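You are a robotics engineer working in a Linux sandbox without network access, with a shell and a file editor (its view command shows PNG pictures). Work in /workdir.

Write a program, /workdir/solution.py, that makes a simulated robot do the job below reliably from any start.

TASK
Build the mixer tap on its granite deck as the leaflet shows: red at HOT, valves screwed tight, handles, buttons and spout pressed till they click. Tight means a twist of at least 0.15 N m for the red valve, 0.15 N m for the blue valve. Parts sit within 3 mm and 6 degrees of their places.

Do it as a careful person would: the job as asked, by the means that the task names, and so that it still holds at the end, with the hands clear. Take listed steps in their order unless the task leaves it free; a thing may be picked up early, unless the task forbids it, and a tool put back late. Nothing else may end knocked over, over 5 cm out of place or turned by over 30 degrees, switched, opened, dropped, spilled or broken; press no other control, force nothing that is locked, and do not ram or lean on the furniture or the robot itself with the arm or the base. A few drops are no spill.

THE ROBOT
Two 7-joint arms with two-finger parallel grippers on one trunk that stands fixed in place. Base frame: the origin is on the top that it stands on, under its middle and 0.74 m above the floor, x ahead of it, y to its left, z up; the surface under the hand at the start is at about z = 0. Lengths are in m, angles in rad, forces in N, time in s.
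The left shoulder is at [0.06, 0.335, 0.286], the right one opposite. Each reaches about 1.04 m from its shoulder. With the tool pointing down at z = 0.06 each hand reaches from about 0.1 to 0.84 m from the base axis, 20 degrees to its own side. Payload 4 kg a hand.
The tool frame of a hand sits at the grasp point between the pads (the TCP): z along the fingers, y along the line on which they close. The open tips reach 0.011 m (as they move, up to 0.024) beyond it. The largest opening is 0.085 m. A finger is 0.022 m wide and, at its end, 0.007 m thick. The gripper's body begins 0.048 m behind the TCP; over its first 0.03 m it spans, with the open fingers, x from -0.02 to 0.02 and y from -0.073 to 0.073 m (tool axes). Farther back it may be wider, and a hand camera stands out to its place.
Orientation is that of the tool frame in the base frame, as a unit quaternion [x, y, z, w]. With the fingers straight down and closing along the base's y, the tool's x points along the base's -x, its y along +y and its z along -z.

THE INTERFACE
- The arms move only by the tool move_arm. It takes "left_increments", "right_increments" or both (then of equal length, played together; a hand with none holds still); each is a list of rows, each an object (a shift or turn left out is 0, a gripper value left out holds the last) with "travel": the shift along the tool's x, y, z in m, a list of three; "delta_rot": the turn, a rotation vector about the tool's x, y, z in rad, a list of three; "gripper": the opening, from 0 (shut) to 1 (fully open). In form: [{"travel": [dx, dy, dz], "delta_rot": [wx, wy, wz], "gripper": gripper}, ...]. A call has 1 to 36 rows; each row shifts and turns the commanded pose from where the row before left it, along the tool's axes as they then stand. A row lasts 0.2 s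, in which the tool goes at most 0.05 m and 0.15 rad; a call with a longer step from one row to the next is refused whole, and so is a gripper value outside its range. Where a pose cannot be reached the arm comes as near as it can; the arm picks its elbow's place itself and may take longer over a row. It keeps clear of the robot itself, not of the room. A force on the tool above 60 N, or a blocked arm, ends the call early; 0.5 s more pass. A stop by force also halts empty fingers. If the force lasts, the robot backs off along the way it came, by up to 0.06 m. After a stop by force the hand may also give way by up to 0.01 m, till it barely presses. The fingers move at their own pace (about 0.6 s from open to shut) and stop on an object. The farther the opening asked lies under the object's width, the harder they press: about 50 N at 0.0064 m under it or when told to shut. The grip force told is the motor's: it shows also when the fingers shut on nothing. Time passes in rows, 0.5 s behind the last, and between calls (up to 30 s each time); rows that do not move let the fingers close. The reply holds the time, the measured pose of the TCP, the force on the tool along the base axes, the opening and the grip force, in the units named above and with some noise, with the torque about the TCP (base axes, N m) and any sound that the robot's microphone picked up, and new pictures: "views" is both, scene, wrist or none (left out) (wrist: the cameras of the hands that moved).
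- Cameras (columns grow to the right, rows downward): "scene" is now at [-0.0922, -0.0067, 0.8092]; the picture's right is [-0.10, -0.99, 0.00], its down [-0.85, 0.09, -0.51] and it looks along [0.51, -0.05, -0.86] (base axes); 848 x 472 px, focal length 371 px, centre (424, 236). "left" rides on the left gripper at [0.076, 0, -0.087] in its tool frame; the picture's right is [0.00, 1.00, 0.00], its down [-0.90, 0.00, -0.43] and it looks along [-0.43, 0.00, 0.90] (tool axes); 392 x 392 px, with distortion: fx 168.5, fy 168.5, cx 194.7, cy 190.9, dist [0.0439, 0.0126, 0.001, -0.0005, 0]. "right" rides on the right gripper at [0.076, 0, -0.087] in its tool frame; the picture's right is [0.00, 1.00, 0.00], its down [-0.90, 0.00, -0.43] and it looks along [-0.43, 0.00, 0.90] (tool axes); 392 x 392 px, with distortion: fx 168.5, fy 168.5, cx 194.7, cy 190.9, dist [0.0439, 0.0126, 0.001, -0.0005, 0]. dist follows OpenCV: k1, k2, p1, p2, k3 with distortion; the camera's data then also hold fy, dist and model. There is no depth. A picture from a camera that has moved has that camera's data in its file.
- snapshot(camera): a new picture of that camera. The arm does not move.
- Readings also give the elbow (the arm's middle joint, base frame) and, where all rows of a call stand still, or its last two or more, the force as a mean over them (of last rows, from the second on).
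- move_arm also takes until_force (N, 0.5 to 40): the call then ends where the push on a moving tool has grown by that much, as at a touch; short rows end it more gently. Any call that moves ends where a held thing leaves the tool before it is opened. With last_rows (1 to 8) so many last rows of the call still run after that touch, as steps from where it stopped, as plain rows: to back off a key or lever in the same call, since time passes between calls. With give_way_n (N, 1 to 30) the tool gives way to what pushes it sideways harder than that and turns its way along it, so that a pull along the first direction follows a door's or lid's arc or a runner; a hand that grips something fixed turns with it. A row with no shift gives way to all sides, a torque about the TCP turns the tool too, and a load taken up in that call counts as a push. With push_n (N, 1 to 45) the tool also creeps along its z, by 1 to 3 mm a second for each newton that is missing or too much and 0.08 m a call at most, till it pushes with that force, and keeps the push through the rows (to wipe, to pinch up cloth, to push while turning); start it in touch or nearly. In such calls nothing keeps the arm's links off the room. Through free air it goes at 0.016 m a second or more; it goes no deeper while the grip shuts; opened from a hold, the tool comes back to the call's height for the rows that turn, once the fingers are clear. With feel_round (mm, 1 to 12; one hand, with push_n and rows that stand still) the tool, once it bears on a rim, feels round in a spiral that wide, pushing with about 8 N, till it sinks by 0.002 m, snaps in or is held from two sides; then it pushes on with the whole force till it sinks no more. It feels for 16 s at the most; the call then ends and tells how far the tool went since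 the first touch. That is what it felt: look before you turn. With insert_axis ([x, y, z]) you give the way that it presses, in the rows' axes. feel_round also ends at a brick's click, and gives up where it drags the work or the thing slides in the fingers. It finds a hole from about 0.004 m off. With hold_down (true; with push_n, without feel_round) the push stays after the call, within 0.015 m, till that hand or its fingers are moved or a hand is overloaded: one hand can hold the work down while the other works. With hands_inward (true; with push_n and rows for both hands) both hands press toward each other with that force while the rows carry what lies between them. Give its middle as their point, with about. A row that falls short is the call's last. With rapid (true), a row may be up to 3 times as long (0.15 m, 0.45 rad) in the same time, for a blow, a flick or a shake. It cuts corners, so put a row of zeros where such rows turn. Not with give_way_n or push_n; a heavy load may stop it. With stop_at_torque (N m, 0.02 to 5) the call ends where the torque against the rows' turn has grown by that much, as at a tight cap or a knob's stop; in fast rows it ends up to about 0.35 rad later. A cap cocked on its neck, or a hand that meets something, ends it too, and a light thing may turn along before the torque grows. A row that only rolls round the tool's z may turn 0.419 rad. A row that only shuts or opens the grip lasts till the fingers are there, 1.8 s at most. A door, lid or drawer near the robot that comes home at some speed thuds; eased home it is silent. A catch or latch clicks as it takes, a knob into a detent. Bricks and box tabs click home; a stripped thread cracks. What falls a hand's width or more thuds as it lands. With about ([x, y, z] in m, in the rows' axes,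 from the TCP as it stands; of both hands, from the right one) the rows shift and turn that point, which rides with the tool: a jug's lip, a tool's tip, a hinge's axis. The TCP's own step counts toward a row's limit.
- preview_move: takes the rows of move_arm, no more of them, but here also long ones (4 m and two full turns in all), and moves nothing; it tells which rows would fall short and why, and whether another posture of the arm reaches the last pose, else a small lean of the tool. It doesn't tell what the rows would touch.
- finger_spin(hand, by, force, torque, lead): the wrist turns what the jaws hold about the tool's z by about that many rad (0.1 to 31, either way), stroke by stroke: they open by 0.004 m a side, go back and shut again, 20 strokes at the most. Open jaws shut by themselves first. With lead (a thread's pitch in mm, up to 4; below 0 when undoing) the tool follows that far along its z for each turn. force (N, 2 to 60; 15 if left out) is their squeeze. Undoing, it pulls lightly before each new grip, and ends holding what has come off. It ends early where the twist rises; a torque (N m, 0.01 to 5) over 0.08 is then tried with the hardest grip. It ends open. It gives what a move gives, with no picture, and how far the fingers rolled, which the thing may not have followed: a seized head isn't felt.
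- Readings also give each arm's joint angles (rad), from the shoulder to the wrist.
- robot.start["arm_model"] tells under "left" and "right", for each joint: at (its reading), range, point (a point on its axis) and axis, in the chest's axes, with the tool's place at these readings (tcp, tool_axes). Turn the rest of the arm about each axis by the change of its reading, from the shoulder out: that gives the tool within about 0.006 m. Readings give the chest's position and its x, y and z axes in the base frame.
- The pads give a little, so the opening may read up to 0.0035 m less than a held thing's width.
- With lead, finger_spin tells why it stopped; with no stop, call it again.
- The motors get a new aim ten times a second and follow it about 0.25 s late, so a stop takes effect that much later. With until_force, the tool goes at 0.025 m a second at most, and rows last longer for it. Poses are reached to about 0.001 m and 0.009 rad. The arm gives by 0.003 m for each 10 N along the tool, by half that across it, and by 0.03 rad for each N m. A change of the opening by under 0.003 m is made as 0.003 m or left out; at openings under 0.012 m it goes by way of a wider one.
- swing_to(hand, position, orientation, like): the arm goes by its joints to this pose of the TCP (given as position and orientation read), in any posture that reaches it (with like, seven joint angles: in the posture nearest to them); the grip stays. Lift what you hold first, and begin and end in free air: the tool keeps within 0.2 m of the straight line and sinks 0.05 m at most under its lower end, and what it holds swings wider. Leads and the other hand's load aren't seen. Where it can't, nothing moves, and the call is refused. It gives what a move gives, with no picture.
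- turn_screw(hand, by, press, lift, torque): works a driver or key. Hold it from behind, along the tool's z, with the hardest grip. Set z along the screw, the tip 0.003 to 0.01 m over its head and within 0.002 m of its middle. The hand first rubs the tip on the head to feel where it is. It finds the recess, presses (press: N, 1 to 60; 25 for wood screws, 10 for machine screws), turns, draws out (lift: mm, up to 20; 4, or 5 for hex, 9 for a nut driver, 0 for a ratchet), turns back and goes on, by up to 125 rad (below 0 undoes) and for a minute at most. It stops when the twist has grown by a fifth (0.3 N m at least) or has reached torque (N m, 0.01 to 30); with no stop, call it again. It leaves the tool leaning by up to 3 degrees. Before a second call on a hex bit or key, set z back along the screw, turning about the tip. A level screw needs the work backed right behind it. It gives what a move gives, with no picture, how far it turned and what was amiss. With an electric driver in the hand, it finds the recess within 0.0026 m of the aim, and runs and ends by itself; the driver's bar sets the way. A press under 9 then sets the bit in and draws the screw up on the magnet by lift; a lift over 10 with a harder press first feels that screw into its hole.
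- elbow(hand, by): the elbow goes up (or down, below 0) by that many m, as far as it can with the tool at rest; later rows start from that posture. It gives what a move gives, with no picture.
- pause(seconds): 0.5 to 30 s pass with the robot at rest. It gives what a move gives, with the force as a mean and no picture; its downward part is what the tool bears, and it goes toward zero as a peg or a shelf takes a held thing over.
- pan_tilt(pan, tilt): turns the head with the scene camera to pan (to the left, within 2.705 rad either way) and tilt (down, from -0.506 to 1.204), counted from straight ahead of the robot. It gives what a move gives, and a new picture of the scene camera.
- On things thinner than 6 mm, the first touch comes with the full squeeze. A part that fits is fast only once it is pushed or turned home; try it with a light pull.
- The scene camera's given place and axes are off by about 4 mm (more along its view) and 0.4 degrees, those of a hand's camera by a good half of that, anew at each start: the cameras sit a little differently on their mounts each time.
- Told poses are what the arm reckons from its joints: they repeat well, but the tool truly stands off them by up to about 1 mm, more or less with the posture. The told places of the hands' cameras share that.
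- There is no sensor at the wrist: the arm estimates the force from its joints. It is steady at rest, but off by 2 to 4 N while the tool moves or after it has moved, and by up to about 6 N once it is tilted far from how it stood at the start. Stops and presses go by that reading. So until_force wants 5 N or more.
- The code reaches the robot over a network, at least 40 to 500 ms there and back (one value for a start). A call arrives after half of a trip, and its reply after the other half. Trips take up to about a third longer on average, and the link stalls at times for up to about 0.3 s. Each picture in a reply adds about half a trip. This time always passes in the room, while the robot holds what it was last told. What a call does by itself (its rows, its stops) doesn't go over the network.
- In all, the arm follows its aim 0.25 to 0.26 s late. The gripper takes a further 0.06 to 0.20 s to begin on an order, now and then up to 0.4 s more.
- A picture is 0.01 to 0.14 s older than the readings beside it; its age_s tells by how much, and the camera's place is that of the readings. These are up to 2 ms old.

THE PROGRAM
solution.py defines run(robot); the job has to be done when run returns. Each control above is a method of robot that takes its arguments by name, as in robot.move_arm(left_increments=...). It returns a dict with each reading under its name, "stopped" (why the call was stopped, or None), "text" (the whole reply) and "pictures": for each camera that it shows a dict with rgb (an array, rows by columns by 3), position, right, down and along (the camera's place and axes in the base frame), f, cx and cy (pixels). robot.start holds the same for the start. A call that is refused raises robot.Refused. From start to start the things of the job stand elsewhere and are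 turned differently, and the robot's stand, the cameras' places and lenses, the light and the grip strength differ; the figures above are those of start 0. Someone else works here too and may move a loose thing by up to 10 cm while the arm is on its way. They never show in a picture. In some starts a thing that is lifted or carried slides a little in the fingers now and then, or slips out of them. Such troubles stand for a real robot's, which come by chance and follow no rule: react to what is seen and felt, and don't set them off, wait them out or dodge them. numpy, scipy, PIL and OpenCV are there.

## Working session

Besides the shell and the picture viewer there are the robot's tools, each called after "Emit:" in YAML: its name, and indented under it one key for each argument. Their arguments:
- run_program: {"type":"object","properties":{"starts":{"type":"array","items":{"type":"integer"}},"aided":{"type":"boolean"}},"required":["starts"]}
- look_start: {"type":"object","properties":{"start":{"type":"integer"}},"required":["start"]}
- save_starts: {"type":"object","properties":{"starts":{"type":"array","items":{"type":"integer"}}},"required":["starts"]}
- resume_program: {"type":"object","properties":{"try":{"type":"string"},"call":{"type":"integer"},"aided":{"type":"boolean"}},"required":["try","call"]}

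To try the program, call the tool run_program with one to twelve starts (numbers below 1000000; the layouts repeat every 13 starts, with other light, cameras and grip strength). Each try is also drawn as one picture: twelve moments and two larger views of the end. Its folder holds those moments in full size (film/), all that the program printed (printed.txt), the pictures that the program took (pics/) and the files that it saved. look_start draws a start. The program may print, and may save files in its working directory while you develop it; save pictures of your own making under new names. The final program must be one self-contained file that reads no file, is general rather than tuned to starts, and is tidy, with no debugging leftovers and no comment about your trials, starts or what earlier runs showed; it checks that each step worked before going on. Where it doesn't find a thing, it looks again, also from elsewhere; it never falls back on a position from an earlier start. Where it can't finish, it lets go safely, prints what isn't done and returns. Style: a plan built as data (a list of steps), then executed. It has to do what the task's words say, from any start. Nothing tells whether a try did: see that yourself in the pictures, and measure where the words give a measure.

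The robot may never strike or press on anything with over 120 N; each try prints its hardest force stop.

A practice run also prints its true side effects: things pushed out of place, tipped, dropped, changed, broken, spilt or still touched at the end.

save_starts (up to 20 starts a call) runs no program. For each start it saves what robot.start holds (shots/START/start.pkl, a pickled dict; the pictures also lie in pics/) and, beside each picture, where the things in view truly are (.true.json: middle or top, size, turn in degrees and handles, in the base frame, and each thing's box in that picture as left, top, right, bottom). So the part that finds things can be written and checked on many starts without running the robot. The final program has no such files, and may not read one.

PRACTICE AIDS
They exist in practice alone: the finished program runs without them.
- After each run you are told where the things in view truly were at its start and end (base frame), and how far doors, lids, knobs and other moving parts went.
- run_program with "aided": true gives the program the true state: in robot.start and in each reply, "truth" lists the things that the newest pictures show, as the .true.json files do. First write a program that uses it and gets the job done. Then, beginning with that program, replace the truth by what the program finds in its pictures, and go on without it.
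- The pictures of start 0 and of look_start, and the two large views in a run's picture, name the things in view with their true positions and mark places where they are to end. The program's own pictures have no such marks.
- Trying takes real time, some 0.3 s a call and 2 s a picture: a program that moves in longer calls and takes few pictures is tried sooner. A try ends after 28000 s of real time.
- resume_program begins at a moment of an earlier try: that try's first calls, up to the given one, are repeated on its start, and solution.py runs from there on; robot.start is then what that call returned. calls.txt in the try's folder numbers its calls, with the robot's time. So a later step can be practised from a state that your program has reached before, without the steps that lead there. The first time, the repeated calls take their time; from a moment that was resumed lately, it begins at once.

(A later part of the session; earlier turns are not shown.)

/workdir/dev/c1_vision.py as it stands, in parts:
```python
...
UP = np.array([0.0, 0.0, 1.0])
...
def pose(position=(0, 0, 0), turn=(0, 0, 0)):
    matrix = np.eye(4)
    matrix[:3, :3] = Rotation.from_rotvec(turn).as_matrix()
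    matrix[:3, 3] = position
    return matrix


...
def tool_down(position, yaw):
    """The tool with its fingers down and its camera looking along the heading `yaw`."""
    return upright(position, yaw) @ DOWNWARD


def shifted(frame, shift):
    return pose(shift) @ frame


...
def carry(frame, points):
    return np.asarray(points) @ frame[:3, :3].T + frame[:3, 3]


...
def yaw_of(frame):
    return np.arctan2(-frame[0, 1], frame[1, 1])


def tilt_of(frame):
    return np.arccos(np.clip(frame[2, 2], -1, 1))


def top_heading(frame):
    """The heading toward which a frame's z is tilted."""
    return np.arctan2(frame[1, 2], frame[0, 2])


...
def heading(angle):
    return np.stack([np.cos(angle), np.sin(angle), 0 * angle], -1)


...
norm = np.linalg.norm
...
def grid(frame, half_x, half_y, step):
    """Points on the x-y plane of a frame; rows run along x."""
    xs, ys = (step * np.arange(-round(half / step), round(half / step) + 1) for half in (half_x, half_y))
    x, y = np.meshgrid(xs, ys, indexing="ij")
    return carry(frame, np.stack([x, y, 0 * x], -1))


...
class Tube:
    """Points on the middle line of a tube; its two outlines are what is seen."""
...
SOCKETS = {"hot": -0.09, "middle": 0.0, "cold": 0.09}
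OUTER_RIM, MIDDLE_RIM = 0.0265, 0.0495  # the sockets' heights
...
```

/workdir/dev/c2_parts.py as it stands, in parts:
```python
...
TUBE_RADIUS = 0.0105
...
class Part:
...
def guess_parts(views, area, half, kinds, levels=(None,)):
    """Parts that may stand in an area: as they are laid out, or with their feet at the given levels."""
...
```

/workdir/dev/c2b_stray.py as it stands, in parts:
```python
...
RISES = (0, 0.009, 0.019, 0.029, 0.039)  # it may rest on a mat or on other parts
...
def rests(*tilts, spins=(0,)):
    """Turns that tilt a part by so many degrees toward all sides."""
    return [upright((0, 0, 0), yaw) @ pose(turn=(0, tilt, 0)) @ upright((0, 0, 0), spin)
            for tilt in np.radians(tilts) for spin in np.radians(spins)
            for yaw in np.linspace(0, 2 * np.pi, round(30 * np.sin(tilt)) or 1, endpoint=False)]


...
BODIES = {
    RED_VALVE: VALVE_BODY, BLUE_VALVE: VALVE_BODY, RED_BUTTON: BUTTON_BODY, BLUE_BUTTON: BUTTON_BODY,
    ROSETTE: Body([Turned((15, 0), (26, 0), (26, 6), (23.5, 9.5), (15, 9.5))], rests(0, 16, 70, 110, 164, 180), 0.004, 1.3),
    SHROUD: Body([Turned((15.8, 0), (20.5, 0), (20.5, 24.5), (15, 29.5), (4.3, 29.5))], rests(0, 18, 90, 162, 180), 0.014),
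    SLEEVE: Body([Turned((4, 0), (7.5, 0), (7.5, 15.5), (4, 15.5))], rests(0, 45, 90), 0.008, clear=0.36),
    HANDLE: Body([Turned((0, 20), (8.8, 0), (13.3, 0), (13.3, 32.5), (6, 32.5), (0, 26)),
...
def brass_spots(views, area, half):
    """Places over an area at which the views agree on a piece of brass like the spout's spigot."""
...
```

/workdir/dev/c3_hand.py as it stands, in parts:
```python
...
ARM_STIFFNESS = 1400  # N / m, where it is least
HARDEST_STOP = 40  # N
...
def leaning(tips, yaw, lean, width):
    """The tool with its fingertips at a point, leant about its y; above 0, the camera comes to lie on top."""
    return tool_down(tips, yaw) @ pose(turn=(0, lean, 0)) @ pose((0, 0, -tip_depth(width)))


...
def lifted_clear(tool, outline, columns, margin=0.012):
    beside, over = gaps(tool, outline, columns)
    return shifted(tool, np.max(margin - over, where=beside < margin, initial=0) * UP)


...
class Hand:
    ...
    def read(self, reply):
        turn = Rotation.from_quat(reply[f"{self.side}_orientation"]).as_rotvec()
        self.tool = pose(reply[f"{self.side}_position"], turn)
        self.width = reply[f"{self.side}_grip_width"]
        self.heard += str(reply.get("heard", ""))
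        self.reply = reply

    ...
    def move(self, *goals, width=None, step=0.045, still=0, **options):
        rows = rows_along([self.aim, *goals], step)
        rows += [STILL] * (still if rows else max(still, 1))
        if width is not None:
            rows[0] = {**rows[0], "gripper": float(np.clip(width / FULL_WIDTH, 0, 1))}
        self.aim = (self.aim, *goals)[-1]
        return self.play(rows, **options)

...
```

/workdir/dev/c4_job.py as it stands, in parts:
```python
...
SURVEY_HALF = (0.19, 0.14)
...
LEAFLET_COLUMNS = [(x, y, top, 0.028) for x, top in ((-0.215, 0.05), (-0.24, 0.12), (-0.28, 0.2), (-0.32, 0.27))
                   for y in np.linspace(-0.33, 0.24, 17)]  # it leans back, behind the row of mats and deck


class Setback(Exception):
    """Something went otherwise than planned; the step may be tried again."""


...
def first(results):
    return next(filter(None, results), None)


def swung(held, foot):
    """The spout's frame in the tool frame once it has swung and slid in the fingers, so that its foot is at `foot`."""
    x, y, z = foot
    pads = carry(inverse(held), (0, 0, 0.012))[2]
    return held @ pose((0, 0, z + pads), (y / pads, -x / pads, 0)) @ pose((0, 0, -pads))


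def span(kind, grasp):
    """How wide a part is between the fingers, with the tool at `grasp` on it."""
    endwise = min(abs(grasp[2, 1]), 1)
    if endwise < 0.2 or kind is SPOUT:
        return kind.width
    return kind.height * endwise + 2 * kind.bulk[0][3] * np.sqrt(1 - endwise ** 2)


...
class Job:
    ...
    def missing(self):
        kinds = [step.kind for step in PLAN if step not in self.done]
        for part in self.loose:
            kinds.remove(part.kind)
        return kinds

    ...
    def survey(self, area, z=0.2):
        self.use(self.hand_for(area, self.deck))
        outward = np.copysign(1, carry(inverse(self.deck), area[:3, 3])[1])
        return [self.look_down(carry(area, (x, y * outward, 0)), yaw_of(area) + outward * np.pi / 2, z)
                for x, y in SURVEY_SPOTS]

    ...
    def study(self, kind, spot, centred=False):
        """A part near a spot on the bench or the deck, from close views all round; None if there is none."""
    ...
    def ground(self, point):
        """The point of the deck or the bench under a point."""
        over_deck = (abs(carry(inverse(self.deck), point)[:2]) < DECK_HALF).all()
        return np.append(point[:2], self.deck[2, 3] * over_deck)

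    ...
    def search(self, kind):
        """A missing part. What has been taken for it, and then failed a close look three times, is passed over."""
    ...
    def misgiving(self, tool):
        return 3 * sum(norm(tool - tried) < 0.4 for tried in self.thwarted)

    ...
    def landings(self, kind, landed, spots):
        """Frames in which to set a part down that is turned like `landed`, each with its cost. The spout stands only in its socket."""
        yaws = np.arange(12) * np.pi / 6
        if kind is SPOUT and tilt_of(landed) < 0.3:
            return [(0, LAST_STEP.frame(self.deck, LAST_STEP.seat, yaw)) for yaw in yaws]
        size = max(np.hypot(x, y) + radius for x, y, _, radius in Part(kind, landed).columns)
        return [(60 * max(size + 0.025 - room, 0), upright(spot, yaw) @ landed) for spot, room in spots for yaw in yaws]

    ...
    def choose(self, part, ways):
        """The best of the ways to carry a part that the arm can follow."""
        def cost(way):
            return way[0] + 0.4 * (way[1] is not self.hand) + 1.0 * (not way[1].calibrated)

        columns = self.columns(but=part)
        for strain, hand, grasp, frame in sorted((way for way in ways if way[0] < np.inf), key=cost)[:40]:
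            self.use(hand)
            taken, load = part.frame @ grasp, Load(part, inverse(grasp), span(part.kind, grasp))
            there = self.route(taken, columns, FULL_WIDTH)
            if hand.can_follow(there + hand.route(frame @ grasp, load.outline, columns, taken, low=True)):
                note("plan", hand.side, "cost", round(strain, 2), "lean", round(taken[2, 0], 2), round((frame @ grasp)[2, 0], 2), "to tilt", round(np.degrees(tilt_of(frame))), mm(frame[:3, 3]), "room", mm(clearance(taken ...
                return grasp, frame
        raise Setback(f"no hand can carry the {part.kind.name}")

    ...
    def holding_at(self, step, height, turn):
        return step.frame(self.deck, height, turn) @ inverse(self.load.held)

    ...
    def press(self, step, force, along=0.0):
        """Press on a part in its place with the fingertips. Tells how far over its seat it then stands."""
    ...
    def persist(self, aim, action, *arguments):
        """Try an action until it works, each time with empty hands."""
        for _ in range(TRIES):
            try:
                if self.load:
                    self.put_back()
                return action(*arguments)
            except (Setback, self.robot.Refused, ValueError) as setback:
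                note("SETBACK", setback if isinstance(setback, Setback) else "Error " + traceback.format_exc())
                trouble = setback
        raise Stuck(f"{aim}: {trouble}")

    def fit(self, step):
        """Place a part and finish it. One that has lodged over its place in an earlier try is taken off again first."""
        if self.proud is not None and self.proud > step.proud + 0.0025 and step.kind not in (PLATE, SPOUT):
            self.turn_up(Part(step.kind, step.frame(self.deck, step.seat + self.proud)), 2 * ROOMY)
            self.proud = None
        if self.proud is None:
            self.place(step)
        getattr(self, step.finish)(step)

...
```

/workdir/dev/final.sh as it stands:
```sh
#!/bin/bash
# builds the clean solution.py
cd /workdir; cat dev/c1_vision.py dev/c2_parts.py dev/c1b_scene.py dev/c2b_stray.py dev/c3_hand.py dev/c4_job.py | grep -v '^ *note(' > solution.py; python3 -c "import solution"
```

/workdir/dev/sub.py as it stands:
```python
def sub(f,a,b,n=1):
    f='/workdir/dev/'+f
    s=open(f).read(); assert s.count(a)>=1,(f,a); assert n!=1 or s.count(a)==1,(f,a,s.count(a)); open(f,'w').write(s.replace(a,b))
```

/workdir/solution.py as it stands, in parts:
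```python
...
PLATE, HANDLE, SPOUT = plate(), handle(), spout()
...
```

Emit:
resume_program:
  try: "040_start90"
  call: 348
  aided: true

```text
start 90: the program ran to its end; ended at 872 s after 44 calls; force stops 0; side effects: none; picture: runs/042_start90/film.png
truly, at the start (base frame, m): granite tap deck middle [0.427, -0.119, 0.062], turned 126.0 degrees; cover plate middle [0.721, -0.336, 0.022], turned -131.0 degrees; flat rosette middle [0.696, -0.165, 0.014], turned 139.0 degrees; bell shroud middle [0.373, 0.136, 0.024], turned 135.0 degrees; spline sleeve middle [0.325, 0.184, 0.017], turned 135.0 degrees; flat rosette middle [0.647, -0.221, 0.014], turned 139.0 degrees; bell shroud middle [0.323, 0.087, 0.024], turned 135.0 degrees; spline sleeve middle [0.282, 0.142, 0.017], turned 135.0 degrees; tall spout collar middle [0.601, -0.29, 0.024], turned 139.0 degrees; spout bush middle [0.581, -0.366, 0.014], turned 139.0 degrees; red valve middle [0.698, -0.263, 0.04], turned 139.0 degrees; cross handle middle [0.264, 0.04, 0.026], turned 135.0 degrees; red button middle [0.237, 0.189, 0.018], turned 135.0 degrees; blue valve middle [0.744, -0.21, 0.04], turned 139.0 degrees; cross handle middle [0.207, -0.016, 0.026], turned 135.0 degrees; blue button middle [0.277, 0.229, 0.018], turned 135.0 degrees
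truly, at the end (base frame, m): granite tap deck middle [0.427, -0.119, 0.062], turned 126.0 degrees; cover plate middle [0.428, -0.119, 0.078], turned 126.0 degrees; flat rosette middle [0.481, -0.191, 0.088], turned 97.0 degrees; bell shroud middle [0.481, -0.192, 0.108], turned -59.0 degrees; spline sleeve middle [0.325, 0.184, 0.017], turned 135.0 degrees; flat rosette middle [0.374, -0.046, 0.088], turned -125.0 degrees; bell shroud middle [0.373, -0.046, 0.108], turned -95.0 degrees; spline sleeve middle [0.282, 0.142, 0.017], turned 135.0 degrees; tall spout collar middle [0.601, -0.29, 0.024], turned 139.0 degrees; spout bush middle [0.581, -0.366, 0.014], turned 139.0 degrees; cross handle middle [0.264, 0.04, 0.026], turned 135.0 degrees; red button middle [0.237, 0.189, 0.018], turned 135.0 degrees; cross handle middle [0.207, -0.016, 0.026], turned 135.0 degrees; blue button middle [0.277, 0.229, 0.018], turned 135.0 degrees; swan neck spout middle [0.145, 0.091, 0.091], turned 134.0 degrees; mixer tap leaflet middle [0.331, -0.351, 0.133], turned 135.0 degrees
resumed /workdir/state/040_start90_328.npy 0.1843854929217589
```

```bash
cd /workdir/dev; cat > ed3.py <<'E'
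from sub import sub
f='c4_job.py'
sub(f,'''        if self.proud is not None and self.proud > step.proud + 0.0025 and step.kind not in (PLATE, SPOUT):
''','''        if self.proud is not None and step.kind not in (PLATE, SPOUT) and self.press(step, 8) > step.proud + 0.0025:
''')
E
python3 ed3.py; cd ..; dev/final.sh; wc -l solution.py; python3 -m pyflakes solution.py 2>&1 | head; awk 'length>120{print FILENAME":"FNR": "length": "$0}' solution.py
```

```text
2137 solution.py
python3.13: No module named pyflakes
solution.py:336: 121:         around = [(points + slack * way) @ turns.transpose(0, 2, 1) + places for way in (across, along, -across, -along)]
solution.py:604: 121:     return Kind("spout", bulk, 0.012, [], 2 * TUBE_RADIUS, 0.095, (0.024, 0.029), Tube(line, TUBE_RADIUS), 1, (0, np.pi),
solution.py:806: 126: BUTTON_BODY = Body([Turned((0, 0), (5.3, 0), (5.3, 5), (10.4, 5), (10.4, 14.5), (0, 15.5))], rests(0, 42, 90, 135, 180), 0.01)
solution.py:809: 124:     ROSETTE: Body([Turned((15, 0), (26, 0), (26, 6), (23.5, 9.5), (15, 9.5))], rests(0, 16, 70, 110, 164, 180), 0.004, 1.3),
solution.py:810: 123:     SHROUD: Body([Turned((15.8, 0), (20.5, 0), (20.5, 24.5), (15, 29.5), (4.3, 29.5))], rests(0, 18, 90, 162, 180), 0.014),
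solution.py:846: 124:         scores = np.array([sum(np.roll(fit, np.round(rise * slant).astype(int), (0, 1)) for fit, slant in zip(fits, slants))
solution.py:922: 122:             frames += [slant @ pose(turn=(0, roll, 0)) @ pose(-PLATE.height * UP) for roll in np.linspace(-0.45, 0.45, 7)]
solution.py:1149: 121:         """Go down on what the hand touches until it pushes back with a force. Faster rows overshoot the hardest stop."""
solution.py:1151: 131:         return self.move(shifted(self.aim, -(force / ARM_STIFFNESS + 0.004) * UP), step=step, until_force=min(force, HARDEST_STOP))
solution.py:1292: 122: SWAYS = sorted(grid(pose((-0.0015, 0, 0)), 0.006, 0.0015, 0.0015).reshape(-1, 3), key=lambda sway: norm(sway * (1, 2, 0)))
solution.py:1351: 123:         sites = [(carry(frame, BODIES[kind].waist * UP), frame[:3, 2])] + list(zip(line, np.gradient(line, axis=0)))[14::6]
solution.py:1497: 121:         """A view with the camera over a spot, headed along `yaw`, the opposite way or as nearly so as the arm allows."""
solution.py:1554: 128:         self.trails[part.kind] = [middle] + [point for point in self.trails[part.kind][:1] if norm((point - middle)[:2]) > 0.04]
solution.py:1569: 121:         guesses = [part for mat in self.mats for part in guess_parts(self.survey(mat), mat, SURVEY_HALF, self.missing())]
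solution.py:1580: 126:             tools = [lifted_clear(tool_down(spot - 0.02 * heading(yaw) + height * UP, yaw), outline, columns) for yaw in yaws]
solution.py:1604: 122:             fallen = (self.study(kind, self.ground(spot)) for spot in brass_spots(views, area, np.add(SURVEY_HALF, 0.03)))
solution.py:1638: 123:         areas = self.mats + [self.deck] + beside_deck + [mat @ pose((0, y, 0)) for mat in self.mats for y in (-0.15, 0.15)]
solution.py:1727: 135:         """Frames in which to set a part down that is turned like `landed`, each with its cost. The spout stands only in its socket."""
solution.py:1743: 135:         picks = [(cost + strain(hand, part.frame @ grasp, span(kind, grasp)) + self.misgiving(part.frame @ grasp), hand, grasp, landed)
solution.py:1745: 125:         for cost, hand, grasp, landed in sorted((pick for pick in picks if pick[0] < np.inf), key=lambda pick: pick[0])[:24]:
solution.py:1750: 121:                     total += 2 * min(strain(hand, leaning(carry(frame, waist), yaw + turn, lean, kind.width), kind.width)
solution.py:1802: 134:             ways = [(half[axis] - (sign * points[abs(points[:, 1 - axis]) < half[1 - axis], axis]).min()) * sign * self.deck[:3, axis]
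solution.py:1942: 135:         return self.hand.move(*(shifted(self.holding_at(step, OUTER_RIM + 0.002 - 0.0002 * row, turn + 0.02 * np.sin(row * np.pi / 3)),
solution.py:1946: 124:         """Feel for the way in. The plate and the spout would swing in the fingers if they rubbed, so they are dabbed on."""
solution.py:2045: 125:         part = Part(PLATE, step.frame(self.deck, (hot + cold) / 2) @ pose(turn=((cold - hot) / (2 * SOCKETS["cold"]), 0, 0)))
```

```bash
cd /workdir/dev; cat > ed3.py <<'E'
from sub import sub
f='c1_vision.py'
sub(f,'''        around = [(points + slack * way) @ turns.transpose(0, 2, 1) + places for way in (across, along, -across, -along)]
''','''        around = [(points + slack * way) @ turns.transpose(0, 2, 1) + places
                  for way in (across, along, -across, -along)]
''')
f='c2_parts.py'
sub(f,'''0.095, (0.024, 0.029), Tube(line, TUBE_RADIUS), 1, (0, np.pi),
                plain=0.33)''','''0.095, (0.024, 0.029), Tube(line, TUBE_RADIUS), 1,
                (0, np.pi), plain=0.33)''')
f='c2b_stray.py'
sub(f,'''(0, 15.5))], rests(0, 42, 90, 135, 180), 0.01)''','''(0, 15.5))],
                   rests(0, 42, 90, 135, 180), 0.01)''')
sub(f,'''(15, 9.5))], rests(0, 16,''','''(15, 9.5))],
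                  rests(0, 16,''')
sub(f,'''(4.3, 29.5))], rests(0, 18,''','''(4.3, 29.5))],
                 rests(0, 18,''')
sub(f,'''        scores = np.array([sum(np.roll(fit, np.round(rise * slant).astype(int), (0, 1)) for fit, slant in zip(fits, slants))
                           for rise in RISES]) / sum(counts)
''','''        scores = np.array([sum(np.roll(fit, np.round(rise * slant).astype(int), (0, 1))
                               for fit, slant in zip(fits, slants)) for rise in RISES]) / sum(counts)
''')
sub(f,'''            frames += [slant @ pose(turn=(0, roll, 0)) @ pose(-PLATE.height * UP) for roll in np.linspace(-0.45, 0.45, 7)]
''','''            frames += [slant @ pose(turn=(0, roll, 0)) @ pose(-PLATE.height * UP)
                       for roll in np.linspace(-0.45, 0.45, 7)]
''')
f='c3_hand.py'
sub(f,'''        """Go down on what the hand touches until it pushes back with a force. Faster rows overshoot the hardest stop."""
''','''        """Go down on what the hand touches until it pushes back with a force. Fast rows press on past the stop."""
''')
sub(f,'''        return self.move(shifted(self.aim, -(force / ARM_STIFFNESS + 0.004) * UP), step=step, until_force=min(force, HARDEST_STOP))
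''','''        goal = shifted(self.aim, -(force / ARM_STIFFNESS + 0.004) * UP)
        return self.move(goal, step=step, until_force=min(force, HARDEST_STOP))
''')
f='c4_job.py'
sub(f,'''SWAYS = sorted(grid(pose((-0.0015, 0, 0)), 0.006, 0.0015, 0.0015).reshape(-1, 3), key=lambda sway: norm(sway * (1, 2, 0)))
SLIPS = sorted(grid(pose(), 0.0016, 0.0024, 0.0008).reshape(-1, 3), key=norm)[1:]
''','''SWAYS = sorted(grid(pose((-0.0015, 0, 0)), 0.006, 0.0015, 0.0015).reshape(-1, 3),
               key=lambda sway: norm(sway * (1, 2, 0)))  # how far the spout's foot may have swung in the fingers
SLIPS = sorted(grid(pose(), 0.0016, 0.0024, 0.0008).reshape(-1, 3), key=norm)[1:]  # and how far the plate may have slid
''')
sub(f,'''        sites = [(carry(frame, BODIES[kind].waist * UP), frame[:3, 2])] + list(zip(line, np.gradient(line, axis=0)))[14::6]
        for index, (point, (x, y, _)) in enumerate(sites):
''','''        on_stem = carry(frame, BODIES[kind].waist * UP), frame[:3, 2]
        on_arch = list(zip(line, np.gradient(line, axis=0)))[14::6]
        for index, (point, (x, y, _)) in enumerate([on_stem] + on_arch):
''')
sub(f,'''"""A view with the camera over a spot, headed along `yaw`, the opposite way or as nearly so as the arm allows."""''','''"""A view with the camera over a spot, headed along `yaw`, the opposite way or as nearly as the arm allows."""''')
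sub(f,'''        self.trails[part.kind] = [middle] + [point for point in self.trails[part.kind][:1] if norm((point - middle)[:2]) > 0.04]
''','''        earlier = [point for point in self.trails[part.kind][:1] if norm((point - middle)[:2]) > 0.04]
        self.trails[part.kind] = [middle] + earlier
''')
sub(f,'''        guesses = [part for mat in self.mats for part in guess_parts(self.survey(mat), mat, SURVEY_HALF, self.missing())]
''','''        guesses = [part for mat in self.mats
                   for part in guess_parts(self.survey(mat), mat, SURVEY_HALF, self.missing())]
''')
sub(f,'''            tools = [lifted_clear(tool_down(spot - 0.02 * heading(yaw) + height * UP, yaw), outline, columns) for yaw in yaws]
''','''            tools = [lifted_clear(tool_down(spot - 0.02 * heading(yaw) + height * UP, yaw), outline, columns)
                     for yaw in yaws]
''')
sub(f,'''            fallen = (self.study(kind, self.ground(spot)) for spot in brass_spots(views, area, np.add(SURVEY_HALF, 0.03)))
            return standing or first(fallen)
''','''            spots = brass_spots(views, area, np.add(SURVEY_HALF, 0.03))
            return standing or first(self.study(kind, self.ground(spot)) for spot in spots)
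''')
sub(f,'''        areas = self.mats + [self.deck] + beside_deck + [mat @ pose((0, y, 0)) for mat in self.mats for y in (-0.15, 0.15)]
''','''        beside_mats = [mat @ pose((0, y, 0)) for mat in self.mats for y in (-0.15, 0.15)]
        areas = self.mats + [self.deck] + beside_deck + beside_mats
''')
sub(f,'''        """Frames in which to set a part down that is turned like `landed`, each with its cost. The spout stands only in its socket."""
''','''        """Costs and frames for setting down a part that is turned like `landed`. The spout needs its socket."""
''')
sub(f,'''        picks = [(cost + strain(hand, part.frame @ grasp, span(kind, grasp)) + self.misgiving(part.frame @ grasp), hand, grasp, landed)
                 for cost, grasp, landed in fallen_grips(part, floor) for hand in self.hands]
        for cost, hand, grasp, landed in sorted((pick for pick in picks if pick[0] < np.inf), key=lambda pick: pick[0])[:24]:
            for cramped, frame in self.landings(kind, landed, spots):
                total = cost + cramped + strain(hand, frame @ grasp, span(kind, grasp))
                if total < np.inf and tilt_of(frame) > 0.3:
                    yaw = top_heading(frame) if frame[2, 2] > -0.9 else yaw_of(frame @ grasp)
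                    total += 2 * min(strain(hand, leaning(carry(frame, waist), yaw + turn, lean, kind.width), kind.width)
                                     for turn, lean in ((0, 0.9), (np.pi, -0.75)))
''','''        picks = [(cost + strain(hand, part.frame @ grasp, span(kind, grasp)) + self.misgiving(part.frame @ grasp),
                  hand, grasp, landed) for cost, grasp, landed in fallen_grips(part, floor) for hand in self.hands]
        for cost, hand, grasp, landed in cheapest(picks, 24):
            for cramped, frame in self.landings(kind, landed, spots):
                total = cost + cramped + strain(hand, frame @ grasp, span(kind, grasp))
                if total < np.inf and tilt_of(frame) > 0.3:
                    yaw = top_heading(frame) if frame[2, 2] > -0.9 else yaw_of(frame @ grasp)
                    next_grips = [leaning(carry(frame, waist), yaw + turn, lean, kind.width)
                                  for turn, lean in ((0, 0.9), (np.pi, -0.75))]
                    total += 2 * min(strain(hand, tool, kind.width) for tool in next_grips)
''')
sub(f,'''        def cost(way):
            return way[0] + 0.4 * (way[1] is not self.hand) + 1.0 * (not way[1].calibrated)

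        columns = self.columns(but=part)
        for strain, hand, grasp, frame in sorted((way for way in ways if way[0] < np.inf), key=cost)[:40]:
''','''        ways = [(cost + 0.4 * (hand is not self.hand) + 1.0 * (not hand.calibrated), hand, grasp, frame)
                for cost, hand, grasp, frame in ways]
        columns = self.columns(but=part)
        for _, hand, grasp, frame in cheapest(ways, 40):
''')
sub(f,'''"cost", round(strain, 2),''','''"cost", round(_, 2),''')
sub(f,'''def swung(held, foot):''','''def cheapest(choices, count):
    """The best of some tuples that begin with their cost, leaving out the impossible."""
    return sorted((choice for choice in choices if choice[0] < np.inf), key=lambda choice: choice[0])[:count]


def swung(held, foot):''')
sub(f,'''            ways = [(half[axis] - (sign * points[abs(points[:, 1 - axis]) < half[1 - axis], axis]).min()) * sign * self.deck[:3, axis]
                    for axis in (0, 1) for sign in (-1, 1)]
''','''            abreast = [points[abs(points[:, 1 - axis]) < half[1 - axis], axis] for axis in (0, 1)]
            ways = [(half[axis] - (sign * abreast[axis]).min()) * sign * self.deck[:3, axis]
                    for axis in (0, 1) for sign in (-1, 1)]
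''')
sub(f,'''        return self.hand.move(*(shifted(self.holding_at(step, OUTER_RIM + 0.002 - 0.0002 * row, turn + 0.02 * np.sin(row * np.pi / 3)),
                                        off + 0.0005 * heading(0.45 * row)) for row in range(1, 37)))
''','''        twists = [self.holding_at(step, OUTER_RIM + 0.002 - 0.0002 * row, turn + 0.02 * np.sin(row * np.pi / 3))
                  for row in range(1, 37)]
        return self.hand.move(*(shifted(tool, off + 0.0005 * heading(0.45 * row)) for row, tool in enumerate(twists, 1)))
''')
sub(f,'''        """Feel for the way in. The plate and the spout would swing in the fingers if they rubbed, so they are dabbed on."""
''','''        """Feel for the way in. The plate and the spout would swing in the fingers if they rubbed, so they dab."""
''')
sub(f,'''        part = Part(PLATE, step.frame(self.deck, (hot + cold) / 2) @ pose(turn=((cold - hot) / (2 * SOCKETS["cold"]), 0, 0)))
''','''        slope = (cold - hot) / (2 * SOCKETS["cold"])
        part = Part(PLATE, step.frame(self.deck, (hot + cold) / 2) @ pose(turn=(slope, 0, 0)))
''')
E
python3 ed3.py; cd ..; dev/final.sh; awk 'length>120{print FILENAME":"FNR": "length": "$0}' solution.py; python3 - <<'E'
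import ast,re,collections
src=open('/workdir/solution.py').read(); t=ast.parse(src)
words=collections.Counter(re.findall(r'[A-Za-z_]\w*',src))
for n in ast.walk(t):
    if isinstance(n,(ast.FunctionDef,ast.ClassDef)) and words[n.name]==1: print('unused def',n.name)
    if isinstance(n,ast.FunctionDef):
        st={x.id for x in ast.walk(n) if isinstance(x,ast.Name) and isinstance(x.ctx,ast.Store)}|{a.arg for a in n.args.args}
        ld={x.id for x in ast.walk(n) if isinstance(x,ast.Name) and isinstance(x.ctx,ast.Load)}
        if st-ld-{'_','self'}: print(n.name,st-ld-{'_','self'})
for n in t.body:
    if isinstance(n,ast.Assign):
        for x in ast.walk(n.targets[0]):
            if isinstance(x,ast.Name) and words[x.id]==1: print('unused const',x.id)
print([w for w in ('note','mm','show','truth','traceback') if re.search(r'\b'+w+r'\(',src)])
E
```

```text
solution.py:1962: 121:         return self.hand.move(*(shifted(tool, off + 0.0005 * heading(0.45 * row)) for row, tool in enumerate(twists, 1)))
unused def __str__
[]
```

```bash
cd /workdir/dev; cat > ed3.py <<'E'
from sub import sub
f='c4_job.py'
sub(f,'''        twists = [self.holding_at(step, OUTER_RIM + 0.002 - 0.0002 * row, turn + 0.02 * np.sin(row * np.pi / 3))
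                  for row in range(1, 37)]
        return self.hand.move(*(shifted(tool, off + 0.0005 * heading(0.45 * row)) for row, tool in enumerate(twists, 1)))
''','''        way = [shifted(self.holding_at(step, OUTER_RIM + 0.002 - 0.0002 * row, turn + 0.02 * np.sin(row * np.pi / 3)),
                       off + 0.0005 * heading(0.45 * row)) for row in range(1, 37)]
        return self.hand.move(*way)
''')
sub(f,'''            except (Setback, self.robot.Refused, ValueError) as setback:''','''            except (Setback, self.robot.Refused, *NOTHING_SEEN) as setback:''')
sub(f,'''class Setback(Exception):''','''NOTHING_SEEN = (ValueError, IndexError, cv2.error)  # what working on a picture raises when it shows nothing of use


class Setback(Exception):''')
sub(f,'''                   for y in np.linspace(-0.33, 0.24, 17)]  # it leans back, behind the row of mats and deck


''','''                   for y in np.linspace(-0.33, 0.24, 17)]  # it leans back, behind the row of mats and deck
''')
E
python3 ed3.py; cd ..; dev/final.sh; awk 'length>120' solution.py; sed -n '/^LAST_STEP/,/^class Stuck/p' solution.py
```

```text
LAST_STEP = PLAN[-1]
THREAD_PITCH = 0.00175
TIGHT = 0.5  # N m
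STROKE = 4 * np.pi / 3
HOVER = 0.01
ROOMY, SNUG = 0.016, 0.012  # by how much the fingers open wider than a part
GRIP_LEANS = (0, 0.08, -0.08, 0.16, -0.16, 0.25, -0.25, 0.35, -0.35)
PLATE_GRIPS = (0, 0.01, -0.01, 0.02, -0.02, 0.04, -0.04)  # along it from its middle
REGRIP_LEANS = np.linspace(-0.75, 1.1, 16)
SWAYS = sorted(grid(pose((-0.0015, 0, 0)), 0.006, 0.0015, 0.0015).reshape(-1, 3),
               key=lambda sway: norm(sway * (1, 2, 0)))  # how far the spout's foot may have swung in the fingers
SLIPS = sorted(grid(pose(), 0.0016, 0.0024, 0.0008).reshape(-1, 3), key=norm)[1:]  # and how far the plate may have slid
TRIES = 14
SURVEY_HALF = (0.19, 0.14)
SURVEY_SPOTS = ((0.09, -0.03), (-0.02, 0.04), (-0.07, -0.04))
DECK_COLUMNS = ([(x, y, 0, 0.028) for x in np.linspace(-0.04, 0.04, 3) for y in np.linspace(-0.1, 0.1, 6)]
                + [(x, y, 0, 0.0125) for x in np.linspace(-0.07, 0.07, 8) for y in np.linspace(-0.13, 0.13, 14)
                   if abs(x) > 0.06 or abs(y) > 0.12]
                + [(0, y, OUTER_RIM if y else MIDDLE_RIM, 0.0145) for y in SOCKETS.values()])
LEAFLET_COLUMNS = [(x, y, top, 0.028) for x, top in ((-0.215, 0.05), (-0.24, 0.12), (-0.28, 0.2), (-0.32, 0.27))
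                   for y in np.linspace(-0.33, 0.24, 17)]  # it leans back, behind the row of mats and deck
NOTHING_SEEN = (ValueError, IndexError, cv2.error)  # what working on a picture raises when it shows nothing of use


class Setback(Exception):
    """Something went otherwise than planned; the step may be tried again."""


class Stuck(Exception):
```

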